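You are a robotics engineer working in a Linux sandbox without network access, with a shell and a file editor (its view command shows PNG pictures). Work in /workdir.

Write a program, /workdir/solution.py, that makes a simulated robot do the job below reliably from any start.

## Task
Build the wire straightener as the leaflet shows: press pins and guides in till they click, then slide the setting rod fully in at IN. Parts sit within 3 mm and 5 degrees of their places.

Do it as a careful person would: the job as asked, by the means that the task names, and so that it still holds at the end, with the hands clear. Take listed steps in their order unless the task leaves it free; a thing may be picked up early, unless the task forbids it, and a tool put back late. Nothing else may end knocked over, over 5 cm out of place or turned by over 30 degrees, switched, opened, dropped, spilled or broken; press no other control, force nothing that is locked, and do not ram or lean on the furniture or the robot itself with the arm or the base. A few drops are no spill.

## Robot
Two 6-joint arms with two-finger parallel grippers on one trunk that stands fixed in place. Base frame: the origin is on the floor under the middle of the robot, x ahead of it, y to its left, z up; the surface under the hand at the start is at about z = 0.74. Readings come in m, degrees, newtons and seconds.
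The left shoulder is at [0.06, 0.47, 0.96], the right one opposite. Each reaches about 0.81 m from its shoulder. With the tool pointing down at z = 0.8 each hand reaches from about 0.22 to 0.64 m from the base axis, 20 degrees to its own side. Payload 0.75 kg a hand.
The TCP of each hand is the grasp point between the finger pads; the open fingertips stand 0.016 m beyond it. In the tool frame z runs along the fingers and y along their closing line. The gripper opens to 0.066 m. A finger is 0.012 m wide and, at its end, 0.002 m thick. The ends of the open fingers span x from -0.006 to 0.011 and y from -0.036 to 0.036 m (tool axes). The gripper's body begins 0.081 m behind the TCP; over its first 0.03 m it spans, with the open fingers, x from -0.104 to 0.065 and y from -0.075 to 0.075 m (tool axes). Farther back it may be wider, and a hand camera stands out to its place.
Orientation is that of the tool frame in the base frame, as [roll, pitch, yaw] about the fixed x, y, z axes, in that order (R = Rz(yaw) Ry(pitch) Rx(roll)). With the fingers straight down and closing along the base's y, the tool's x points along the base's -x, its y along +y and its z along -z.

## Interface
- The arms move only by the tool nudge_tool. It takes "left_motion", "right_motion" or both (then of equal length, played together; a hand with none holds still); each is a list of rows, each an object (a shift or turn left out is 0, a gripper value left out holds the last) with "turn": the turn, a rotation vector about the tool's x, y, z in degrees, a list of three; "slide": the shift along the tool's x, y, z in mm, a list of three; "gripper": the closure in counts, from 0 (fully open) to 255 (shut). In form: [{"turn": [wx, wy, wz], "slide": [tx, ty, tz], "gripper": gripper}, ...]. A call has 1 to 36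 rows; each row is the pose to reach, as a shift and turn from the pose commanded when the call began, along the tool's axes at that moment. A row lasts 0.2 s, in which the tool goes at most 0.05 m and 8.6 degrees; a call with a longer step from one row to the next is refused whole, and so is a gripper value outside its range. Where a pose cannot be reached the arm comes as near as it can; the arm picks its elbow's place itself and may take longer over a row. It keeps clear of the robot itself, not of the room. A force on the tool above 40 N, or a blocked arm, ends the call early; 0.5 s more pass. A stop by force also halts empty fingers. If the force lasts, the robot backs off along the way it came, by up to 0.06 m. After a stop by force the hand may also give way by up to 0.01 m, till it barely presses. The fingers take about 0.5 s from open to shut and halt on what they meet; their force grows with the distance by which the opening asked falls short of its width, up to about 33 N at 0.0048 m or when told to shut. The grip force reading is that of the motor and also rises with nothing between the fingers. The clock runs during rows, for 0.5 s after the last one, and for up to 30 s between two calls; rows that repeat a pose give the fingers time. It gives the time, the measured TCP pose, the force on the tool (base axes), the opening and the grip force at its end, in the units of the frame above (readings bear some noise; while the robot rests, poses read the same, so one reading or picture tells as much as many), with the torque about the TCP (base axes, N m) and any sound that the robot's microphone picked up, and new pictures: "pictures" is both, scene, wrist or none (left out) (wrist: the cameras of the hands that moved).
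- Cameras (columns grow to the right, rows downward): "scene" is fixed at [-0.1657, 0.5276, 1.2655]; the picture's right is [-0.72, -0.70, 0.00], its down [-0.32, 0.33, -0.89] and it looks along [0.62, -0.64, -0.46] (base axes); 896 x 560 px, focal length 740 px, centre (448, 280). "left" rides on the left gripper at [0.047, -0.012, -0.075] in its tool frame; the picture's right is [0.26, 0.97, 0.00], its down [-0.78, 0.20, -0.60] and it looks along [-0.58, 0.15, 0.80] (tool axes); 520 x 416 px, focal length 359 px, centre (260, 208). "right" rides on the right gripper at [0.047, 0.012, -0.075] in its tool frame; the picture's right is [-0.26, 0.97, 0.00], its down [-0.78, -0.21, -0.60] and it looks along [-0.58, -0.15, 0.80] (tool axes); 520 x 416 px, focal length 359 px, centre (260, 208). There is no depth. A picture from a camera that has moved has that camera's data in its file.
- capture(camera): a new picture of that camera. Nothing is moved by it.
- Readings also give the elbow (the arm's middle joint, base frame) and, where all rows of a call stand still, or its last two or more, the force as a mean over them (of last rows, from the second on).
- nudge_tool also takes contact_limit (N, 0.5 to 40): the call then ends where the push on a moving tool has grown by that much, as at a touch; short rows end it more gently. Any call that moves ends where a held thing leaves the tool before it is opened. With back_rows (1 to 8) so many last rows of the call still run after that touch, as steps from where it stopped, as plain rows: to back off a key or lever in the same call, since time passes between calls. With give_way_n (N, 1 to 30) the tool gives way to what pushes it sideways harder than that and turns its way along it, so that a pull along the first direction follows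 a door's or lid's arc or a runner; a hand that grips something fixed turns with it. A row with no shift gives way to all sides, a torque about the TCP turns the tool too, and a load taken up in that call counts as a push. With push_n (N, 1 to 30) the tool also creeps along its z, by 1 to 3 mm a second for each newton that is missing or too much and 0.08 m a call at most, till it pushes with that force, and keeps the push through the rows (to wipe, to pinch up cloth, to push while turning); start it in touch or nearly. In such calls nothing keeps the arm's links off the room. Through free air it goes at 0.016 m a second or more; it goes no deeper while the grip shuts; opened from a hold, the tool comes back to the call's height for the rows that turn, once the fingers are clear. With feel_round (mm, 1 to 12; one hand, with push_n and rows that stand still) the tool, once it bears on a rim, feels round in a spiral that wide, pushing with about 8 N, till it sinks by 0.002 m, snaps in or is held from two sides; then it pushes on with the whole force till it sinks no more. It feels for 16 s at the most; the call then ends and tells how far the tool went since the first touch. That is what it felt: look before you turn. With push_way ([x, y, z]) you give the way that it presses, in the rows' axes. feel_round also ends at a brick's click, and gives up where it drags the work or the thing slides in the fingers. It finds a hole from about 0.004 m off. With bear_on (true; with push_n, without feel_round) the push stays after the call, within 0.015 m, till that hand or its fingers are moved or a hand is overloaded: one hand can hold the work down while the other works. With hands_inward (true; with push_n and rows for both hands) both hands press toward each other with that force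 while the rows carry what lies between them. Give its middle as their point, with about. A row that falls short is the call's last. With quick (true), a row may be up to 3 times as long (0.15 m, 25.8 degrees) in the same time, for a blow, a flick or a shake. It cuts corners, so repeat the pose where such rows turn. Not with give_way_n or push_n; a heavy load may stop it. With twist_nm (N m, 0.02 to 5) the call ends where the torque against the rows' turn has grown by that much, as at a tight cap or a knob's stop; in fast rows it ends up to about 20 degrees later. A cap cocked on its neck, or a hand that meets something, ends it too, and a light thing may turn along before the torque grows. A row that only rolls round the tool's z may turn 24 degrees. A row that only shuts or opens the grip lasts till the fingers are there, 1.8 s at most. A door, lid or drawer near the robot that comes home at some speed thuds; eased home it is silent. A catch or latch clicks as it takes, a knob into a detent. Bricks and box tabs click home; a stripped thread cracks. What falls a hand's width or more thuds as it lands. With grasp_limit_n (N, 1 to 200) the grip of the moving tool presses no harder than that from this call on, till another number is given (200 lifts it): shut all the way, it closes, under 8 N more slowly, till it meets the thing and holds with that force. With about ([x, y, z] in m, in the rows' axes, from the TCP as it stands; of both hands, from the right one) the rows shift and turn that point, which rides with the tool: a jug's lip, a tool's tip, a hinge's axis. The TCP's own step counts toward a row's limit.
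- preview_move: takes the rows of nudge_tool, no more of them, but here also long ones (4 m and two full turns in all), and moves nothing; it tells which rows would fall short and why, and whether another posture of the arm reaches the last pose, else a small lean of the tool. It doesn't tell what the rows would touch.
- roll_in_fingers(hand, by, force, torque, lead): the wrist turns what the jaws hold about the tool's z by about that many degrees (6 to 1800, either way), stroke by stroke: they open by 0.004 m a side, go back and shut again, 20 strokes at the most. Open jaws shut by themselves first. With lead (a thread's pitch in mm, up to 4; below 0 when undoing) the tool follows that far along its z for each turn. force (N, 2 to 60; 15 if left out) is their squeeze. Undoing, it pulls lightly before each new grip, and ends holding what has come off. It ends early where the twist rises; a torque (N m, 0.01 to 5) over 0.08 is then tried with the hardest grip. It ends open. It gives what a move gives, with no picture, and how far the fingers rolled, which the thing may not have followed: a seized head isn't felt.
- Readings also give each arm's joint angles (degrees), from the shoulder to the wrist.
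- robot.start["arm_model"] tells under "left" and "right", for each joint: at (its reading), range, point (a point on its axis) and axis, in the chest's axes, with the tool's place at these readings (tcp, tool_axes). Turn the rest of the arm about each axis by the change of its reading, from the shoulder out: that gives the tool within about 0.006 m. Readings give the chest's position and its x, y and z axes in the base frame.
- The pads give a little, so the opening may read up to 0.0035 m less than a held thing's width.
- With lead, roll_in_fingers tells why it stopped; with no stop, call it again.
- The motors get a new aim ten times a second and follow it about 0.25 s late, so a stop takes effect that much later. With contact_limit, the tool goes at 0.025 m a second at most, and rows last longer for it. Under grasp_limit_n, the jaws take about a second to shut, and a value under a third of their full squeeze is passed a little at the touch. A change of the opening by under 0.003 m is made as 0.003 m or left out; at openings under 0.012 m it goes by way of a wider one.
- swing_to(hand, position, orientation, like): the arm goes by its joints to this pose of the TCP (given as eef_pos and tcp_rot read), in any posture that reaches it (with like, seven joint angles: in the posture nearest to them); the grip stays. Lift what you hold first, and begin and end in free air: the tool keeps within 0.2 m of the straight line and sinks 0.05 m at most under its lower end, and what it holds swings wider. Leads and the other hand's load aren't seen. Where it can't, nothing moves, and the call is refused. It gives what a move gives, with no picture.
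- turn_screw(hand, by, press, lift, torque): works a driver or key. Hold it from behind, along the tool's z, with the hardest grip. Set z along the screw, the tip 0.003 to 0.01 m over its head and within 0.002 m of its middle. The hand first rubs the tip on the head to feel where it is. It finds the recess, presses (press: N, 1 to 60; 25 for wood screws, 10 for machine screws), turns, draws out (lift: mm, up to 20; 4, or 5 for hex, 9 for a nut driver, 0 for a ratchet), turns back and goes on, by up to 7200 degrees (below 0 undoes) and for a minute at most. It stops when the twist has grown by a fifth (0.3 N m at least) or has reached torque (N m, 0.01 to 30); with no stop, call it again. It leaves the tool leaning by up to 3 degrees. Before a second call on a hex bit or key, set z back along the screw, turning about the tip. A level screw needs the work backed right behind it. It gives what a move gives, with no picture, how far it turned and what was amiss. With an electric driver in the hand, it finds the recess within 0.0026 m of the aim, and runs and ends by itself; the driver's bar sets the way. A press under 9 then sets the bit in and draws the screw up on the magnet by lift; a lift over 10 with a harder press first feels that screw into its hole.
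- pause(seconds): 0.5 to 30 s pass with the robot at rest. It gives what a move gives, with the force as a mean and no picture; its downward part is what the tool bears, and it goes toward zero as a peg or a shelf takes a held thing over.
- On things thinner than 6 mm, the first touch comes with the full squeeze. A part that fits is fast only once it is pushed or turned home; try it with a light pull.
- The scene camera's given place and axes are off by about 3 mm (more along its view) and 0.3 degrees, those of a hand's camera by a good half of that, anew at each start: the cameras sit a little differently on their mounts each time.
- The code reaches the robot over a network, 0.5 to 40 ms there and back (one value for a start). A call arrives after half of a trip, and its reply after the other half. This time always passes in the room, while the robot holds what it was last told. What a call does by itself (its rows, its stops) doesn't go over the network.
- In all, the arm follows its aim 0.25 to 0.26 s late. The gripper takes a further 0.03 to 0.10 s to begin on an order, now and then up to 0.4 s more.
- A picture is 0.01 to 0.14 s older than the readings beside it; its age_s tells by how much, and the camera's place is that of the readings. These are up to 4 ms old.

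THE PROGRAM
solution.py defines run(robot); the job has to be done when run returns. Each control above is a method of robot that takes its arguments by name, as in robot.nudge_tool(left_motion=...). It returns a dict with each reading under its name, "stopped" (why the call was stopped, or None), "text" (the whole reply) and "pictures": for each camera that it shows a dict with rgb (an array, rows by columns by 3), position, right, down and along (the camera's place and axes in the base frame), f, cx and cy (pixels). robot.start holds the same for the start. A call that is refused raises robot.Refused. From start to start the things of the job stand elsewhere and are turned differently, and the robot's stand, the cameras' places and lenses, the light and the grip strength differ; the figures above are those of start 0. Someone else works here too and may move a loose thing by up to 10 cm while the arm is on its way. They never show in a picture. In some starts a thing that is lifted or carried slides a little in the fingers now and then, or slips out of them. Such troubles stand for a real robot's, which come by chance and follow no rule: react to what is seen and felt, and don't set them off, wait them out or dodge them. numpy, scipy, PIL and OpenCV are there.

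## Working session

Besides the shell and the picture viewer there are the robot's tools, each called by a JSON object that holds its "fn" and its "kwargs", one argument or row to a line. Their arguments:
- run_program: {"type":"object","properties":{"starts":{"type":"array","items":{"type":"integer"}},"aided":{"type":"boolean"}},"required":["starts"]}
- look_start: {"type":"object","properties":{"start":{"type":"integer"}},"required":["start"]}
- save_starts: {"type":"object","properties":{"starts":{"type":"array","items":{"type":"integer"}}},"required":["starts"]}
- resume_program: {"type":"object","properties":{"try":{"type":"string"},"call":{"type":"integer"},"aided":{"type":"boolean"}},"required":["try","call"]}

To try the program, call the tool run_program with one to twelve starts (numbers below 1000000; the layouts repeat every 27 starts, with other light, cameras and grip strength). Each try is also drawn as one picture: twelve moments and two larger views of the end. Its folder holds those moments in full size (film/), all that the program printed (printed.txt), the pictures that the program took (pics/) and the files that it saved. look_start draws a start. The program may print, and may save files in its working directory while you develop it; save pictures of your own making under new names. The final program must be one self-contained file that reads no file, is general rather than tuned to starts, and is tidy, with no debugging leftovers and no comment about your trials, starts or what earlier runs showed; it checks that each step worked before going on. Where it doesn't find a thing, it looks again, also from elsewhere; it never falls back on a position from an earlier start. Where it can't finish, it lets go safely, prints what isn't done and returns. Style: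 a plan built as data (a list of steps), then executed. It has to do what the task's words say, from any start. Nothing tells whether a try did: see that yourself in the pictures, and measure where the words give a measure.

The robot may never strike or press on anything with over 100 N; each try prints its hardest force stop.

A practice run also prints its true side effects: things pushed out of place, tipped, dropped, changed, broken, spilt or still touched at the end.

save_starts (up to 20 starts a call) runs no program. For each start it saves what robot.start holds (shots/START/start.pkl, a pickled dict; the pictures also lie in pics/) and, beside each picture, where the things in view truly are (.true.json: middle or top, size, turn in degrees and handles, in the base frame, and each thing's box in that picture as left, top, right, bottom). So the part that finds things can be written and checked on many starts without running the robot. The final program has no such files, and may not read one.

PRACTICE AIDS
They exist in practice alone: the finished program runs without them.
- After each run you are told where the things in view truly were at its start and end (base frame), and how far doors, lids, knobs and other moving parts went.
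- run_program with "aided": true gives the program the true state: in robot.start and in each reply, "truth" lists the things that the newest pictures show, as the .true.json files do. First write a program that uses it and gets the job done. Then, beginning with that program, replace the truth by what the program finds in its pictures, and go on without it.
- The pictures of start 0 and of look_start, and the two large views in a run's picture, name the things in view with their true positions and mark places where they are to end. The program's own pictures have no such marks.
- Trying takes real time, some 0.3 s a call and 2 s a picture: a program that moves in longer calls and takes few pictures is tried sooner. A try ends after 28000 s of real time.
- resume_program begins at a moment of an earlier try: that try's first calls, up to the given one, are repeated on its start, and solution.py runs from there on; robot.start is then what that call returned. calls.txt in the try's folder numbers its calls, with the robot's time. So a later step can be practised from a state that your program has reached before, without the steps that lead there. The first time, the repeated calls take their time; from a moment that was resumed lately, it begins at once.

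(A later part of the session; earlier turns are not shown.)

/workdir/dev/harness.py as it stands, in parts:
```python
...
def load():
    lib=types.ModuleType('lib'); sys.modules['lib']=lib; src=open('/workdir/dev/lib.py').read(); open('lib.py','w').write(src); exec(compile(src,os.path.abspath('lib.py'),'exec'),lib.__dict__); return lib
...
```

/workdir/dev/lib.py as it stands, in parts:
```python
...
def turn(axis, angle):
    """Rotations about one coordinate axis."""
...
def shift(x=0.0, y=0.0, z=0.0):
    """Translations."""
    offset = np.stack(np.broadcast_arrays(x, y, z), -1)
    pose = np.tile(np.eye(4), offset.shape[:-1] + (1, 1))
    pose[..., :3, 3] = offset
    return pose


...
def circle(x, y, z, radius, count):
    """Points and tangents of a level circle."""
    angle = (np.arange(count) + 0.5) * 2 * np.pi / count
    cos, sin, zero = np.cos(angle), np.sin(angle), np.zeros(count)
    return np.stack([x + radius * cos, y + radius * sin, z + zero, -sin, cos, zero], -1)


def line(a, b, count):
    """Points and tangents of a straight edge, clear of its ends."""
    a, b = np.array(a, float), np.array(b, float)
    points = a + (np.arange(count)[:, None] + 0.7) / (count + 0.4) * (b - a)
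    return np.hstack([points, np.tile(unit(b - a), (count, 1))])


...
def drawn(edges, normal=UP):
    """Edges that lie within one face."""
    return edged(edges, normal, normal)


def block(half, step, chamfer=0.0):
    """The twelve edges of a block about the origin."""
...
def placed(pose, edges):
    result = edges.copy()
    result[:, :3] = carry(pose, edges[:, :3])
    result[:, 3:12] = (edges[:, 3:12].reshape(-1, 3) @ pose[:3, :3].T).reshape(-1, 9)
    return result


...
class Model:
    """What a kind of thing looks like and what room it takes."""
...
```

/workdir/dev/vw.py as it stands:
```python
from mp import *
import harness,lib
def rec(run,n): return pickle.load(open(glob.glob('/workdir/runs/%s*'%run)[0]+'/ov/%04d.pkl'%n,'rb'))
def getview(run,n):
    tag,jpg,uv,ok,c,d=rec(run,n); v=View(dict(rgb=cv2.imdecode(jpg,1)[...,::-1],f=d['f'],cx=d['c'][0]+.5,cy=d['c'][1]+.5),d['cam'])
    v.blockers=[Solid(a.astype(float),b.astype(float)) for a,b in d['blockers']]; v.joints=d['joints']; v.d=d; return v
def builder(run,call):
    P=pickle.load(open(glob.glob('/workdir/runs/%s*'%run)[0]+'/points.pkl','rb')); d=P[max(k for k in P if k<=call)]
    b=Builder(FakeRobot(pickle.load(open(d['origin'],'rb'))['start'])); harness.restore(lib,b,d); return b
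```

View /workdir/dbg/a.png

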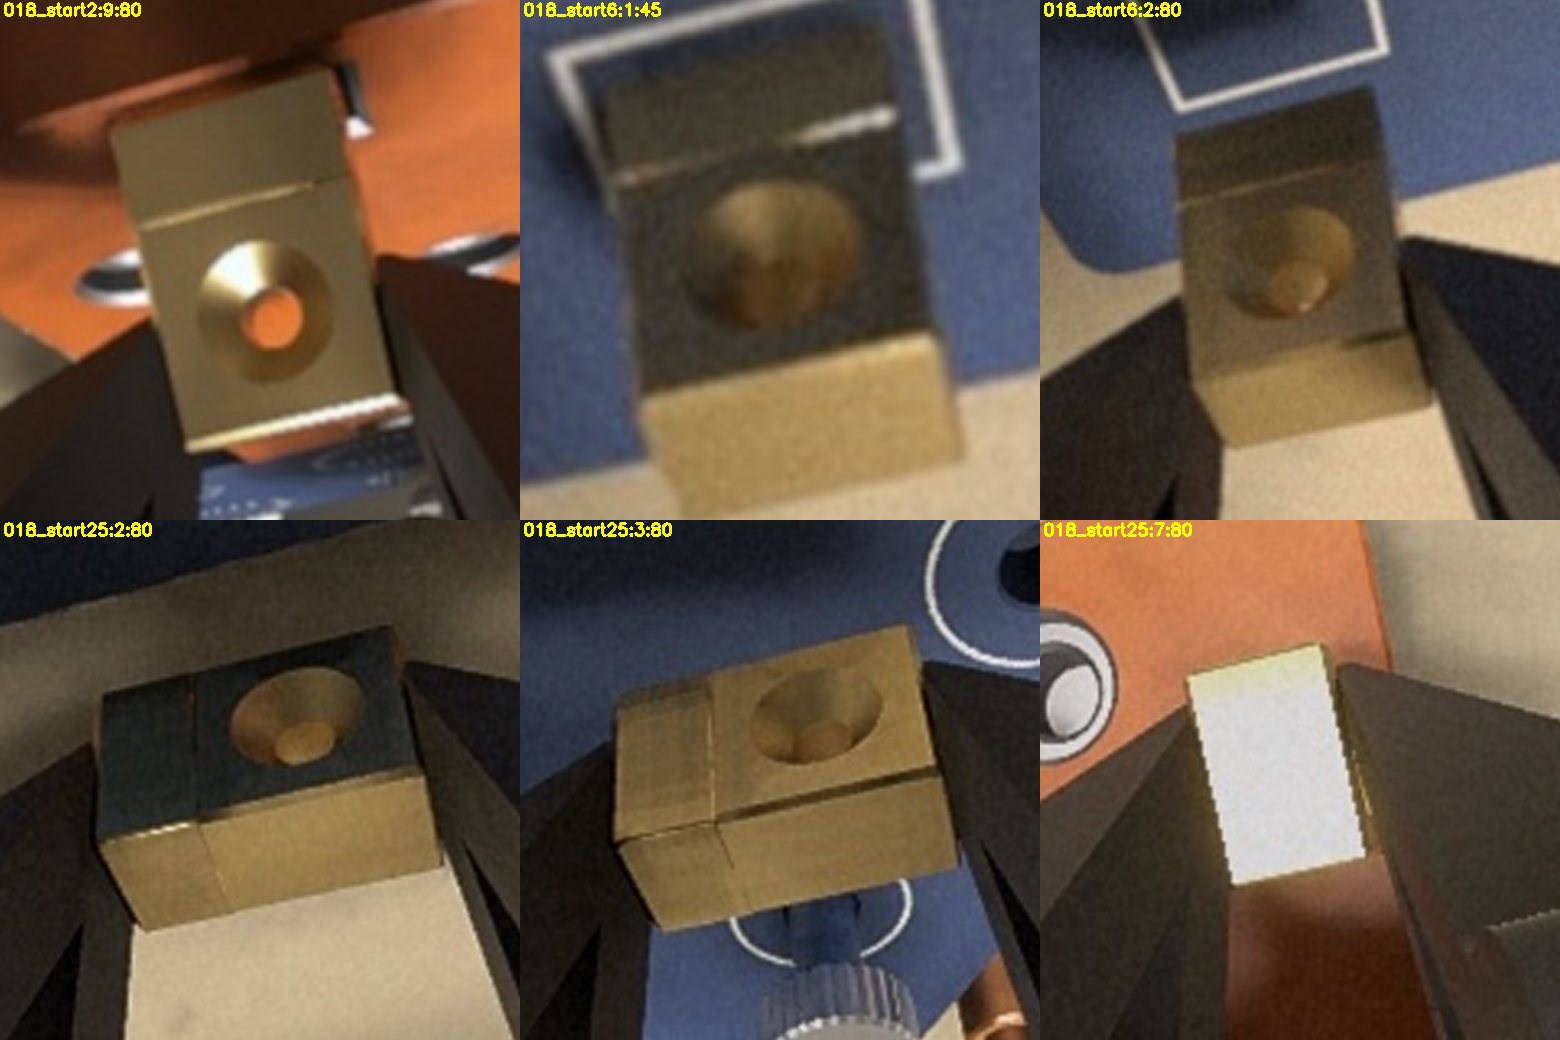

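```bash
cd /workdir; grep -h "gripped" runs/01[5-8]*/log.txt | awk '{print $4,$2}' | sort -n | awk '{a[$1]=a[$1]" "$2} END{for(k in a) print k":"substr(a[k],1,90)}' | sort -n; python - <<'E'
import json,glob
S=set()
for f in glob.glob('/workdir/shots/*/pics/*.true.json')+glob.glob('/workdir/shots/*/*.true.json'):
    d=json.load(open(f)); d=d if isinstance(d,list) else d.get('things',d)
    for t in d:
        if 'guide' in str(t) or 'rod' in str(t): S.add(str({k:v for k,v in t.items() if k in('name','size','what')}))
print(list(S)[:12])
E
cat > dev/gm.py <<'E'
from vw import *
def guide(p):
    hx,hy,top,bot,seam,ct,cs,cb,cf,wire,ring,fx=p
    up=block(np.array([hx,hy,(top-seam)/2]),2.6,0.); up=placed(shift(z=(top+seam)/2),up); up=up[up[:,2]>seam+.01]; up[:,12]=np.where(up[:,2]>top-.01,ct,cs)
    lo=placed(shift(z=(seam-bot)/2),block(np.array([hx-fx,hy-fx,(seam+bot)/2]),2.6,0.)); lo=lo[lo[:,2]<seam-.01]; lo[:,12]=np.where(lo[:,2]<-bot+.01,cb,cf)
    rest=[placed(shift(x=hx*s,z=wire)@turn(Y,90*s),drawn(circle(0,0,0,ring,24))) for s in(1,-1)]+[placed(turn(Z,yaw),drawn(line((x,-y,seam),(x,y,seam),9),(1.,0,0))) for yaw,x,y in((0,hx,hy),(90,hy,hx),(180,hx,hy),(270,hy,hx))]
    return Model('guide',[box((-hx+fx,hx-fx),(-hy+fx,hy-fx),(-bot,top))],np.vstack([up,lo]+rest))
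D=[]
for r in sorted(glob.glob('/workdir/runs/01[78]*')):
    for f in sorted(glob.glob(r+'/ov/*.pkl')):
        d=pickle.load(open(f,'rb'))
        if len(d)>5 and d[5]['model']=='guide' and d[0] in('gauge','refit','side') and len(d[3])>50 and d[3].mean()>.55: D.append(getview(r.split('/')[-1],int(f[-8:-4])))
print(len(D)); D=D[::max(1,len(D)//45)]; P=[v.d['pose'] for v in D]
def score(p,upd=False):
    m=guide(p); F=[fit(m,q,[v],(1,1,1,2,2,2)) for v,q in zip(D,P)]
    if upd: P[:]=[fit(m,q,[v],(1.5,1.5,1.5,4,4,4),draws=200).pose for v,q in zip(D,P)]
    return np.mean([f.support for f in F])
if __name__=='__main__':
  print('old',np.mean([fit(GUIDE,v.d['pose'],[v],(1,1,1,2,2,2)).support for v in D]))
  p=np.array([6,9,13.5,13.5,-4.5,.7,.6,.9,.3,4.5,5.4,0.]); score(p,True); best=score(p); print(best); np.set_printoptions(precision=2)
  for step in(.3,.3,.15,.1):
    for k in (0,2,3,4,5,6,7,8,10,11):
        for s in(1,-1):
            while True:
                q=p.copy(); q[k]+=s*step
                if k in(5,6,7,8) and q[k]<0: break
                v=score(q)
                if v>best+.0007: best,p=v,q
                else: break
    score(p,True); best=score(p); print(step,best,p,flush=True)
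E
cd dev; export OMP_NUM_THREADS=1 OPENBLAS_NUM_THREADS=1; timeout 550 python gm.py
```

```text
12.0: 11.6 11.6 11.6 11.7 11.9 11.9
13.0: 11.4
16.0: 14.4 14.5 14.6 14.6 14.6 14.6 14.6 14.6 14.6 14.7 14.7 14.7 14.8 14.8 14.8 14.8 14.8 14.8
17.6: 17.2 17.2 17.2 17.2 17.3 17.3 17.3 17.3 17.4 17.4 17.4 17.4 17.4 17.5
21.6: 20.5 20.5 20.5 20.5 20.5 20.5 20.5 20.5 20.5 20.5 20.5 20.6 20.7 20.8
26.4: 25.4 25.4 25.5 25.6
34.0: 32.7 32.7 32.7 32.7 32.7 32.7 32.8 32.8 32.9 32.9 32.9 32.9 32.9 32.9 32.9 32.9 32.9 32.9
["{'name': 'red-handled setting rod', 'size': [0.013, 0.013, 0.208]}"]
84
old 0.7217079564317612
0.72441858817636
0.3 0.744478458389047 [ 6.   9.  13.5 13.5 -4.5  0.4  0.3  0.9  0.3  4.5  5.4  0. ]
0.3 0.7484538412082509 [ 6.   9.  13.2 13.5 -4.5  0.1  0.3  0.9  0.3  4.5  5.4  0. ]
0.15 0.7536017458392547 [ 6.    9.   13.05 13.5  -4.5   0.1   0.3   0.75  0.45  4.5   5.4   0.  ]
0.1 0.7611624332982416 [ 6.    9.   13.05 13.5  -4.5   0.1   0.3   0.75  0.35  4.5   5.5   0.  ]
```

```bash
cd /workdir; ls; wc -l src/*; ls dev; ls runs 2>/dev/null | tail -20
```

```text
dbg
dev
mont.py
old
pics
rect.py
runs
shots
solution.py
src
start0
   223 src/a_geometry.py
   182 src/b_arm.py
   213 src/c_view.py
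   108 src/d_calib.py
   278 src/e_models.py
   212 src/f_motion.py
    63 src/g_survey.py
   283 src/h_find.py
   390 src/i_grips.py
   160 src/k_eyes.py
   415 src/m_work.py
   184 src/z_run.py
  2711 total
__pycache__
an1.py
an2.py
an3.py
an4.py
build.py
c1.py
cal0.py
cal1.py
cal2.py
ds.py
f1.py
f2.py
f3.py
f4.py
f5.py
f6.py
g1.py
gm.py
harness.py
k1.py
k2.py
k3.py
k4.py
k5.py
k6.py
k7.py
kin.py
lg.sh
lib.py
m1.py
m2.py
m3.py
m4.py
m5.py
m6.py
m7.py
m8.py
mkcal.py
mp.py
mv.sh
o1
o2
ov.py
p1.py
p2.py
p3.py
r1.py
r2.py
r3.py
r4.py
r5.py
r6.py
rig.py
s1.py
sol_rod.py
sol_whole.py
t1.py
t1b.py
t2.py
tab.py
top.py
v1.py
v2.py
v3.py
v4.py
v5.py
vw.py
x0.py
x1.py
zo.py
012_start40
012_start41
013_start13
013_start6
014_start13
015_start13
016_start13
016_start2
016_start20
016_start6
016_start7
016_start9
017_start13
017_start2
017_start4
017_start6
018_start13
018_start2
018_start25
018_start6
```

```bash
cd /workdir; cat src/a_geometry.py src/b_arm.py src/c_view.py
```

```text
"""Builds the wire straightener: bushes, rollers, axle pins, wire guides, setting rod.

The robot first calibrates its arms and cameras on the marks of the two kit trays and
maps the bench.  It then works through a list of steps.  Every step looks at its part,
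plans a grip that suits both ends of the move (with a stop on the bench or a change of
hands where none does), measures the part in the fingers, sets it in and checks it.

Lengths are in mm and angles in degrees; poses are 4 x 4 matrices in the base frame.
"""
from collections import Counter
from collections.abc import Callable
from contextlib import suppress
from copy import copy
from dataclasses import dataclass
from functools import cache, cached_property
from itertools import chain, islice, pairwise, product

import cv2
import numpy as np
from scipy.spatial import ConvexHull
from scipy.spatial.transform import Rotation

cv2.setNumThreads(1)
LOG = []; np.set_printoptions(linewidth=200, suppress=True, precision=1)  #DBG
def log(*a): [f(*a) for f in LOG]  #DBG
SHOW = []  #DBG
def show(*a): [f(*a) for f in SHOW]  #DBG
def CHECKPOINT(*a): pass  #DBG

X, Y, Z = 0, 1, 2
UP = np.array([0.0, 0.0, 1.0])
BENCH = 740.0


class Setback(Exception):
    """A move did not go as planned; the step has to look again and start over."""


class Missing(Setback):
    """A part is not where it was thought to be: the place, and pictures of it."""


# ------------------------------------------------------------------ geometry

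def turn(axis, angle):
    """Rotations about one coordinate axis."""
    angle = np.radians(angle)
    pose = np.tile(np.eye(4), np.shape(angle) + (1, 1))
    i, j = (axis + 1) % 3, (axis + 2) % 3
    pose[..., i, i] = pose[..., j, j] = np.cos(angle)
    pose[..., j, i] = np.sin(angle)
    pose[..., i, j] = -np.sin(angle)
    return pose


def shift(x=0.0, y=0.0, z=0.0):
    """Translations."""
    offset = np.stack(np.broadcast_arrays(x, y, z), -1)
    pose = np.tile(np.eye(4), offset.shape[:-1] + (1, 1))
    pose[..., :3, 3] = offset
    return pose


def twist(motion):
    """Poses from a shift and a rotation vector, six numbers each."""
    motion = np.asarray(motion, float)
    pose = shift(motion[..., 0], motion[..., 1], motion[..., 2])
    turns = Rotation.from_rotvec(motion[..., 3:].reshape(-1, 3), degrees=True)
    pose[..., :3, :3] = turns.as_matrix().reshape(motion.shape[:-1] + (3, 3))
    return pose


def untwist(pose):
    """The six numbers of poses."""
    turns = Rotation.from_matrix(pose[..., :3, :3].reshape(-1, 3, 3)).as_rotvec(degrees=True)
    return np.concatenate([pose[..., :3, 3], turns.reshape(pose.shape[:-2] + (3,))], -1)


def invert(pose):
    result = np.zeros_like(pose)
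    result[..., :3, :3] = np.swapaxes(pose[..., :3, :3], -1, -2)
    result[..., :3, 3:] = -result[..., :3, :3] @ pose[..., :3, 3:]
    result[..., 3, 3] = 1.0
    return result


def carry(pose, points):
    """Points of a frame, seen from outside it."""
    return points @ np.swapaxes(pose[..., :3, :3], -1, -2) + pose[..., None, :3, 3]


def place_of(pose):
    return pose[..., :3, 3]


def moved(pose, offset):
    """Poses shifted along the base axes."""
    offset = np.asarray(offset, float)
    return shift(offset[..., 0], offset[..., 1], offset[..., 2]) @ pose


def flat_pose(x, y, z, yaw):
    return shift(x, y, z) @ turn(Z, yaw)


def heading(vector):
    return np.degrees(np.arctan2(vector[..., 1], vector[..., 0]))


def length(vector):
    return np.sqrt(np.einsum("...i,...i", vector, vector))


def unit(vector):
    return vector / (length(vector)[..., None] + 1e-12)


def angle_between(a, b):
    return np.degrees(np.arccos(np.clip((unit(a) * unit(b)).sum(-1), -1, 1)))


def wrapped(angle):
    return (angle + 180.0) % 360.0 - 180.0


def triangulated(sightings, rays):
    """The vector that best agrees with sightings of it, each of which is vague along its ray."""
    weights = np.eye(3) - 0.99 * unit(rays)[:, :, None] * unit(rays)[:, None]
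    return np.linalg.solve(weights.sum(0), np.einsum("kij,kj->i", weights, sightings))


def combinations(*ranges):
    """Every combination of the values, as one flat array per range."""
    return [grid.ravel() for grid in np.meshgrid(*ranges, indexing="ij")]


class Solid:
    """A convex body, for tests of clearance and of sight."""

    def __init__(self, corners, planes=None):
        self.corners = np.asarray(corners, float)
        if planes is None:
            planes = np.unique(ConvexHull(self.corners).equations.round(5), axis=0)
        self.planes = planes
        self.centre = self.corners.mean(0)
        self.radius = length(self.corners - self.centre).max()

    def at(self, pose):
        return Solid(carry(pose, self.corners), self.planes @ invert(pose))

    def distance(self, points):
        """How far points lie outside; never more than the true distance."""
        heights = self.planes[:, :3] @ points.reshape(-1, 3).T
        heights += self.planes[:, 3:]
        return heights.max(0).reshape(points.shape[:-1])

    def hides(self, eye, points, grow=0.0):
        """Which points the body hides from the eye."""
        start = points @ self.planes[:, :3].T + self.planes[:, 3] - grow
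        rate = (eye - points) @ self.planes[:, :3].T
        crossing = -start / np.where(abs(rate) < 1e-9, 1e-9, rate)
        enter = np.where(rate < -1e-9, crossing, 0.0).max(-1)
        leave = np.where(rate < -1e-9, 1.0, crossing).min(-1)
        return np.maximum(enter, 0.0) < np.minimum(leave, 1.0)


def box(xs, ys, zs):
    return Solid(np.stack(combinations(xs, ys, zs), -1))


def drum(radius, zs, sides=16):
    angle, z = combinations(np.arange(sides) * 2 * np.pi / sides, zs)
    return Solid(np.stack([radius * np.cos(angle), radius * np.sin(angle), z], -1))


class Shape:
    """Solids that move together, with points on their surface."""

    def __init__(self, points, solids):
        self.points, self.solids = points, solids
        self.centre = (points.min(0) + points.max(0)) / 2
        self.radius = length(points - self.centre).max()

    def gaps(self, poses, obstacles, enough=20.0):
        """The least gap to the obstacles at each pose; exact only between zero and `enough`."""
        gaps = np.full(len(poses), 1.0) * enough
        if not len(poses):
            return gaps
        middles = carry(poses, self.centre[None])[:, 0]
        middle = middles.mean(0)
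        reach = length(middles - middle).max() + self.radius + gaps.max()
        for obstacle in obstacles:
            if obstacle.distance(middle) < reach:
                near = np.flatnonzero((obstacle.distance(middles) < self.radius + gaps) & (gaps > -3))
                points = (poses[near, :3, :3].reshape(-1, 3) @ self.points.T).reshape(len(near), 3, len(self.points))
                gap = obstacle.distance(np.moveaxis(points + poses[near, :3, 3:], 2, 0)).min(0)
                close = (gap < gaps[near] + 8) & (gap > -3)
                if obstacle.radius < 100 and close.any():
                    corners = carry(invert(poses[near[close]]), obstacle.corners)
                    for solid in self.solids:
                        gap[close] = np.minimum(gap[close], solid.distance(corners).min(-1))
                gaps[near] = np.minimum(gaps[near], gap)
        return gaps


def solve(residuals, spread, start=None, tolerance=0.5, rounds=4):
    """Robust least squares about zero with the given prior spreads.

    `residuals` maps rows of unknowns to rows of residuals in pixels.
    Returns the unknowns, their covariance and the last residuals.
    """
    spread = np.asarray(spread, float)
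    x = np.zeros(len(spread)) if start is None else np.array(start, float)
    probes = np.vstack([np.zeros(len(x)), 0.01 * np.eye(len(x))])
    for _ in range(rounds):
        values = residuals(x + probes)
        now, slopes = values[0], (values[1:] - values[0]) / 0.01
        weights = 1.0 / (tolerance ** 2 + now ** 2)
        information = (slopes * weights) @ slopes.T + np.diag(spread ** -2)
        step = np.linalg.solve(information, slopes @ (weights * now) + x / spread ** 2)
        x -= step
    return x, np.linalg.inv(information), now - step @ slopes


# ------------------------------------------------------------------ the arms

OPEN = 66.0
JOINT_RANGE = np.array([[-60, 110], [-60, 68], [24, 150], [-125, 125], [14, 118], [-170, 170]])
ERROR_SPREAD = np.array([0.6, 0.8, 0.8, 2.5, 2.5, 2.5,       # joint zeros
                         5.0, 5.0, 5.0, 0.5, 0.5, 0.5,       # the arm's foot
                         1.6, 1.6, 1.6, 0.25, 0.25, 0.25])   # the camera's mount
BENCH_MIDDLE = shift(480.0, 0.0, BENCH)

# Sections of a finger from its tip back: z, lowest and highest x, inner and outer y.
FINGER = np.array([[16, -2, 8.5, 0, 2.5], [0, -7, 11.5, 0.5, 9], [-35, -22, 19, 2.5, 25],
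                   [-50, -31, 28, 3, 29], [-76, -31, 28, 3, 29]])


def finger_piece(side, zs):
    """A stretch of one finger of the shut hand."""
    x0, x1, y0, y1 = (np.interp(np.negative(zs), -FINGER[:, 0], FINGER[:, k]) for k in range(1, 5))
    points = np.array([np.stack([x, side * y, zs], -1)
                       for x, y in ((x0, y0), (x1, y0), (x0, y1), (x1, y1), ((x0 + x1) / 2, y1))])
    return Shape(points.reshape(-1, 3), [Solid(points[:4, [0, len(zs) // 2, -1]].reshape(-1, 3))])


FINGERS = {side: [finger_piece(side, zs) for zs in ((16, 12, 8, 4, 0, -6, -13), (-13, -22, -35, -50, -62, -76))]
           for side in (1, -1)}


def read_pose(reply, hand):
    pose = shift(*(1000.0 * np.array(reply[hand + "_eef_pos"])))
    pose[:3, :3] = Rotation.from_euler("xyz", reply[hand + "_tcp_rot"], degrees=True).as_matrix()
    return pose


def given_camera(picture):
    pose = shift(*(1000.0 * np.array(picture["position"])))
    axes = np.stack([picture["right"], picture["down"], picture["along"]], -1)
    pose[:3, :3] = Rotation.from_matrix(axes).as_matrix()
    return pose


def lattice(xs, ys, zs):
    return np.stack(combinations(xs, ys, zs), -1).astype(float)


class Arm:
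    """Kinematics and shape of one arm, with the errors that calibration finds."""

    def __init__(self, hand, start):
        self.hand = hand
        self.sign = 1 if hand == "right" else -1
        model = start["arm_model"][hand]
        points = 1000.0 * np.array(model["point"])
        self.shoulder = points[1] + 1000.0 * np.array(start["chest position"])
        upper = points[3] - points[1]
        self.upper = length(upper)
        self.crook = angle_between(upper, UP) - model["at"][1]
        self.fore = length(points[5] - points[3])
        self.reach = length(1000.0 * np.array(model["tcp"]) - points[5])
        self.mount = invert(read_pose(start, hand)) @ given_camera(start["pictures"][hand])
        self.errors = np.zeros(18)
        near, far = sorted([-2 * self.sign, 30 * self.sign])
        self.body = [box((-35, 26), (-76, 76), (-112, -74)),
                     Solid([[x, y, z] for y in (near, far) for x, z in
                            ((20, -82), (20, -90), (51, -71), (65, -84), (50, -98))]),
                     Solid([[x, y, z] for y in (-25, 25) for x, z in
                            ((-35, -105), (-35, -130), (-94, -87), (-110, -116), (-70, -137))]),
                     box((-42, 25), (-25, 25), (-200, -112))]
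        self.body_shape = Shape(np.vstack([lattice((-35, 26), np.linspace(-76, 76, 9), (-74, -112)),
                                           lattice((-94, -65), (-25, -8, 8, 25), (-87,)),
                                           lattice((51,), np.linspace(near, far, 3), (-71,)),
                                           *[solid.corners for solid in self.body[1:3]]]), self.body[:3])
        self.joints = np.zeros(6)
        self.command = np.zeros(6)
        self.sure = False   # whether the command is known, and not just guessed
        self.opening = OPEN

    def frames(self, q):
        """Frames of the upper arm, the forearm and the tool for joint angles."""
        waist = shift(*self.shoulder) @ turn(Z, self.sign * q[..., 0])
        upper = waist @ turn(Y, q[..., 1] + self.crook)
        fore = upper @ shift(z=self.upper) @ turn(Y, q[..., 2] - self.crook)
        wrist = fore @ shift(z=self.fore) @ turn(Z, self.sign * q[..., 3]) @ turn(Y, q[..., 4])
        return upper, fore, wrist @ turn(Z, self.sign * q[..., 5]) @ shift(z=self.reach)

    def nominal(self, q):
        """The tool pose that the robot reads at these joint angles."""
        return self.frames(q)[2]

    def nominal_joints(self, pose):
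        """Joint angles for poses as the robot reads them; NaN where out of reach."""
        wrist = place_of(pose) - self.reach * pose[..., :3, Z] - self.shoulder
        cosine = ((wrist ** 2).sum(-1) - self.upper ** 2 - self.fore ** 2) / (2 * self.upper * self.fore)
        bend = np.arccos(np.where(abs(cosine) <= 1, cosine, np.nan))
        lean = np.degrees(np.arctan2(length(wrist[..., :2]), wrist[..., 2])
                          - np.arctan2(self.fore * np.sin(bend), self.upper + self.fore * cosine))
        bend = np.degrees(bend)
        rest = invert(turn(Z, heading(wrist)) @ turn(Y, lean + bend)) @ pose
        return np.stack([self.sign * heading(wrist), lean - self.crook, bend + self.crook,
                         self.sign * heading(rest[..., :3, Z]),
                         np.degrees(np.arccos(np.clip(rest[..., 2, 2], -1, 1))),
                         self.sign * np.degrees(np.arctan2(rest[..., 2, 1], -rest[..., 2, 0]))], -1)

    @staticmethod
    def foot(errors):
        return BENCH_MIDDLE @ twist(errors[..., 6:12]) @ invert(BENCH_MIDDLE)

    def tool(self, q=None, errors=None):
        """Where the tool truly is at these readings."""
        q = self.joints if q is None else q
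        errors = self.errors if errors is None else errors
        return self.foot(errors) @ self.nominal(q + errors[..., :6])

    def camera(self, q=None, errors=None):
        errors = self.errors if errors is None else errors
        return self.tool(q, errors) @ self.lens(errors)

    def lens(self, errors=None):
        """The camera's pose in the tool frame."""
        return self.mount @ twist((self.errors if errors is None else errors)[..., 12:])

    def joints_for(self, pose):
        """Readings at which the tool truly has these poses."""
        return self.nominal_joints(invert(self.foot(self.errors)) @ pose) - self.errors[:6]

    @staticmethod
    def leeway(q):
        """Degrees left to the nearest end of the working range; negative beyond it."""
        room = np.minimum(q - JOINT_RANGE[:, 0], JOINT_RANGE[:, 1] - q).min(-1)
        return np.nan_to_num(room, nan=-99.0)

    def jacobian(self, q):  #DBG
        """Tool motion (mm and degrees, base axes) per degree of each joint."""  #DBG
        poses = self.tool(q + 0.01 * np.vstack([np.zeros(6), np.eye(6)]))  #DBG
        turns = untwist(poses[1:] @ invert(poses[0]))[:, 3:]  #DBG
        return np.hstack([place_of(poses[1:]) - place_of(poses[0]), turns]).T / 0.01  #DBG
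  #DBG
    def point(self, point):
        """Where a point of the tool frame is now."""
        return carry(self.tool(), point[None])[0]

    def speeds(self, point):
        """How far each joint moves a point of the tool frame per degree."""
        places = carry(self.tool(self.joints + 0.01 * np.vstack([np.zeros(6), np.eye(6)])), point[None])[:, 0]
        return (places[1:] - places[0]).T / 0.01

    def fingers(self, opening):
        """The fingers as solids in the tool frame."""
        return [solid.at(shift(y=side * opening / 2))
                for side, pieces in FINGERS.items() for piece in pieces for solid in piece.solids]

    def gaps(self, poses, opening, obstacles, enough=20.0):
        """The least gap between the hand and the obstacles at each tool pose."""
        gaps = enough
        for side, pieces in FINGERS.items():
            for piece in pieces:
                gaps = piece.gaps(poses @ shift(y=side * opening / 2), obstacles, gaps)
        return self.body_shape.gaps(poses, obstacles, gaps + 4.0) - 4.0

    def can_take(self, q, leeway=0.0):
        """Which postures lie within the joints' ranges and keep the hand off the forearm."""
        fine = self.leeway(q) >= leeway
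        _, fore, tool = self.frames(q[fine])
        corners = carry(invert(fore) @ tool, self.body[2].corners)
        fine[fine] = ((length(corners[..., :2]) > 50) | (corners[..., Z] > self.fore + 20)).all(-1)
        return fine

    def forearm(self, q):
        """Points on the axes of the forearm and the wrist."""
        _, fore, tool = self.frames(q + self.errors[:6])
        return np.concatenate([carry(fore, np.outer([0.4, 0.7, 1.0], self.fore * UP)), carry(tool, -140.0 * UP[None])], -2)

    def solids(self, q=None):
        """The whole arm as solids in the base frame."""
        q = self.joints if q is None else q
        upper, fore, _ = self.frames(q + self.errors[:6])
        tool = self.tool(q)
        return ([solid.at(tool) for solid in self.fingers(self.opening) + self.body]
                + [LINK.at(upper), LINK.at(fore)])


LINK = box((-45, 45), (-45, 45), (-30, 335))


# ------------------------------------------------------------------ pictures

# Colours against that of the bench: warmth, greenness and the spreads of both.
PAINTS = {"bench": (0.0, 0.0, 0.06, 0.014), "blue": (-0.62, -0.048, 0.11, 0.016),
          "orange": (0.75, -0.14, 0.28, 0.026), "bronze": (0.5, -0.075, 0.25, 0.03),
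          "brass": (0.35, 0.05, 0.25, 0.026), "plain": (-0.27, -0.02, 0.12, 0.02),
          "red": (1.0, -0.6, 0.4, 0.2)}
PAINT_NUMBERS = {paint: number for number, paint in enumerate(PAINTS, 1)}


def sample(image, pixels):
    """Bilinear samples of an image; zero outside it."""
    count = pixels.size // 2
    flat = np.zeros((count + 1024 - count % 1024, 2), np.float32)
    flat[:count] = pixels.reshape(-1, 2)
    values = cv2.remap(image, flat.reshape(-1, 1024, 2), None, cv2.INTER_LINEAR)
    return values.reshape(len(flat), -1)[:count].reshape(pixels.shape[:-1] + image.shape[2:])


def blur(image, sigma):
    return cv2.GaussianBlur(image, (0, 0), sigma)


def grain(tones):
    """Edges as vectors at twice their angle, about one long whatever their contrast."""
    across, down = (cv2.Sobel(tones, -1, *order, scale=0.125) for order in ((1, 0), (0, 1)))
    xx, yy, xy = (cv2.transform(a * b, np.ones((1, 3))) for a, b in
                  ((across, across), (down, down), (across, down)))
    scale = 0.5 * (xx + yy) + 0.5 * cv2.dilate(xx + yy, np.ones((3, 3), np.uint8)) + 0.02 ** 2
    return cv2.merge([(xx - yy) / scale, 2 * xy / scale])


class View:
    """One picture with its camera and with what stood in its way."""

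    def __init__(self, picture, pose, arm=None):
        self.rgb = np.ascontiguousarray(picture["rgb"])
        self.focal = float(picture["f"])
        self.centre = np.array([picture["cx"], picture["cy"]]) - 0.5
        self.size = np.array(self.rgb.shape[1::-1])
        self.pose = pose
        self.arm = arm
        self.joints = None if arm is None else arm.joints.copy()
        self.blockers = []
        self.tint = np.zeros(2)

    @property
    def eye(self):
        return place_of(self.pose)

    def shifted(self, correction):
        """The same picture with its camera moved."""
        view = copy(self)
        view.pose, view.blockers = correction @ self.pose, [solid.at(correction) for solid in self.blockers]
        return view

    def project(self, points, pose=None):
        local = carry(invert(self.pose if pose is None else pose), points)
        return local[..., :2] / np.maximum(local[..., 2:], 1.0) * self.focal + self.centre

    def shows(self, points, others=(), border=3):
        """Which points lie in the picture with nothing in front of them."""
        pixels = self.project(points)
        seen = ((pixels > border) & (pixels < self.size - 1 - border)).all(-1)
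        if not seen.any():
            return seen
        middle = points[seen].mean(0)
        extent = length(points[seen] - middle).max()
        ray = self.eye - middle
        for solids, grow in ((self.blockers, 0.7), (others, -0.3)):
            for solid in solids:
                along = np.clip((solid.centre - middle) @ ray / (ray @ ray), 0, 1)
                if length(solid.centre - middle - along * ray) < solid.radius + extent + 1:
                    seen[seen] = ~solid.hides(self.eye, points[seen], grow)
        return seen

    def normals(self, points, tangents, pose=None):
        """Pixels of edge points and the directions across the edge there."""
        pixels = self.project(points, pose)
        along = unit(self.project(points + 0.1 * tangents, pose) - pixels)
        return pixels, np.stack([along[..., 1], -along[..., 0]], -1)

    @cached_property
    def marks(self):
        """How much each pixel looks like a thin white line on blue."""
        smooth = blur(self.rgb.astype(np.float32), 0.8)
        ground = cv2.morphologyEx(smooth, cv2.MORPH_OPEN, np.ones((7, 7), np.uint8))
        blue = (ground[..., 2] + 5) > 1.15 * (ground[..., 0] + 5)
        return np.minimum(np.log((smooth[..., 0] + 8) / (ground[..., 0] + 8)), 0.8) * blue

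    @cached_property
    def tones(self):
        """Brightness and two colour contrasts, which shade changes little."""
        red, green, blue = cv2.split(cv2.log(blur(self.rgb.astype(np.float32), 0.7) + 20.0))
        return cv2.merge([(red + green + blue) / 3, blur(2 * (red - blue), 0.6), blur(2 * green - red - blue, 0.6)])

    @cached_property
    def hues(self):
        """Warmth and greenness at half size."""
        red, green, blue = cv2.split(cv2.log(cv2.pyrDown(self.rgb.astype(np.float32)) + 6.0))
        return cv2.merge([red - blue, green - 0.6 * red - 0.4 * blue])

    @cached_property
    def paints(self):
        """The number of the likeliest paint at half size; zero where the robot is in the way."""
        table = np.array(list(PAINTS.values()), np.float32)
        misfit = ((self.hues - self.tint.astype(np.float32))[:, :, None] - table[:, :2]) / table[:, 2:]
        paints = 1 + (3 * np.log1p((misfit ** 2).sum(-1) / 4) + np.log(table[:, 2:].prod(-1))).argmin(-1)
        rows, columns = np.mgrid[4:self.size[1]:8, 4:self.size[0]:8]
        rays = np.stack([columns - self.centre[0], rows - self.centre[1], 0 * rows + self.focal], -1)
        ends = carry(self.pose, 1000.0 * unit(rays.reshape(-1, 3)))
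        hidden = np.any([solid.hides(self.eye, ends, 1.0) for solid in self.blockers], 0)
        hidden = cv2.resize(hidden.reshape(rows.shape).astype(np.uint8), paints.shape[::-1])
        return (paints * (hidden == 0)).astype(np.uint8)

    def paint_at(self, points):
        return sample(self.paints, np.rint(self.project(points) / 2))

    @cached_property
    def grains(self):
        """The picture's edges at full, half and quarter size."""
        half = cv2.pyrDown(self.tones)
        return [grain(blur(self.tones, 0.6)), grain(half), grain(cv2.pyrDown(half))]

    def agreement(self, pixels, normals, slack=0.0):
        """How well the picture's edges run across these normals, within `slack` pixels or so."""
        level = int(slack > 2.0) + int(slack > 4.0)
        seen, wanted = sample(self.grains[level], pixels / 2 ** level), doubled(normals)
        return seen[..., 0] * wanted[..., 0] + seen[..., 1] * wanted[..., 1]

    def edge_search(self, pixels, normals, reach):
        """Offsets to the clearest edge near each pixel, and how well it runs as expected."""
        offsets = np.arange(-reach - 0.5, reach + 0.6, 0.5)
        places = pixels[:, None] + offsets[:, None] * normals[:, None]
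        tones = sample(self.tones, places + 0.5 * normals[:, None]) - sample(self.tones, places - 0.5 * normals[:, None])
        offset, height = crest(length(tones), offsets, np.exp(-0.8 * (offsets / reach) ** 2))
        return offset, (height > 0) * self.agreement(pixels + offset[:, None] * normals, normals)

    def forget(self):
        """Frees the images derived from the picture."""
        for name in ("marks", "tones", "grains", "hues", "paints"):
            self.__dict__.pop(name, None)


class Plan:
    """A level grid over the bench, with a border so that patterns may reach past its ends."""

    def __init__(self, xs, ys, step, border):
        self.step, self.border = step, int(border / step) + 1
        margin = self.border * step
        self.xs, self.ys = (np.arange(low - margin, high + margin, step) for low, high in (xs, ys))

    def points(self, z):
        return lattice(self.xs, self.ys, [z]).reshape(len(self.xs), len(self.ys), 3)

    def match(self, image, pattern, yaws, weights=None):
        """The best mean that a flat pattern of points collects from an image, and its (x, y, yaw)."""
        weights = np.ones(len(pattern)) if weights is None else weights
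        rows, columns = np.array(image.shape) - 2 * self.border
        best = (-np.inf, None)
        for yaw in yaws:
            cells = np.rint(carry(turn(Z, yaw), pattern[:, :3])[:, :2] / self.step).astype(int)
            total = np.zeros((rows, columns), np.float32)
            for (i, j), weight in zip(cells + self.border, weights / len(pattern)):
                cv2.scaleAdd(image[i:i + rows, j:j + columns], weight, total, total)
            i, j = np.unravel_index(total.argmax(), total.shape)
            if total[i, j] > best[0]:
                best = (total[i, j], (self.xs[i + self.border], self.ys[j + self.border], yaw))
        return best


def doubled(directions):
    """Unit vectors at twice the angle, which are the same for opposite directions."""
    x, y = directions[..., 0], directions[..., 1]
    return np.stack([x * x - y * y, 2 * x * y], -1)


def crest(profiles, offsets, liking=None):
    """Place and height of the highest crest in each profile; height zero where there is none."""
    inner = profiles[:, 1:-1]
    crests = np.where((inner >= profiles[:, :-2]) & (inner > profiles[:, 2:]), inner, 0.0)
    best = (crests if liking is None else crests * liking[1:-1]).argmax(1)
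    rows = np.arange(len(profiles))
    before, top, after = (profiles[rows, best + k] for k in range(3))
    between = 0.5 * (before - after) / np.minimum(before - 2 * top + after, -1e-9)
    return offsets[best + 1] + np.clip(between, -1, 1) * (offsets[1] - offsets[0]), crests[rows, best]


def circle(x, y, z, radius, count):
    """Points and tangents of a level circle."""
    angle = (np.arange(count) + 0.5) * 2 * np.pi / count
    cos, sin, zero = np.cos(angle), np.sin(angle), np.zeros(count)
    return np.stack([x + radius * cos, y + radius * sin, z + zero, -sin, cos, zero], -1)


def line(a, b, count):
    """Points and tangents of a straight edge, clear of its ends."""
    a, b = np.array(a, float), np.array(b, float)
    points = a + (np.arange(count)[:, None] + 0.7) / (count + 0.4) * (b - a)
    return np.hstack([points, np.tile(unit(b - a), (count, 1))])


def rectangle(x, y, z, half_x, half_y, step):
    corners = [(x + i * half_x, y + j * half_y, z) for i, j in ((1, 1), (-1, 1), (-1, -1), (1, -1))]
    return np.vstack([line(a, b, max(2, round(length(np.subtract(a, b)) / step)))
                      for a, b in zip(corners, corners[1:] + corners[:1])])


def posed(pose, edges):
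    """Points and tangents of edges, carried by a pose."""
    return carry(pose, edges[:, :3]), edges[:, 3:6] @ np.swapaxes(pose[..., :3, :3], -1, -2)
```

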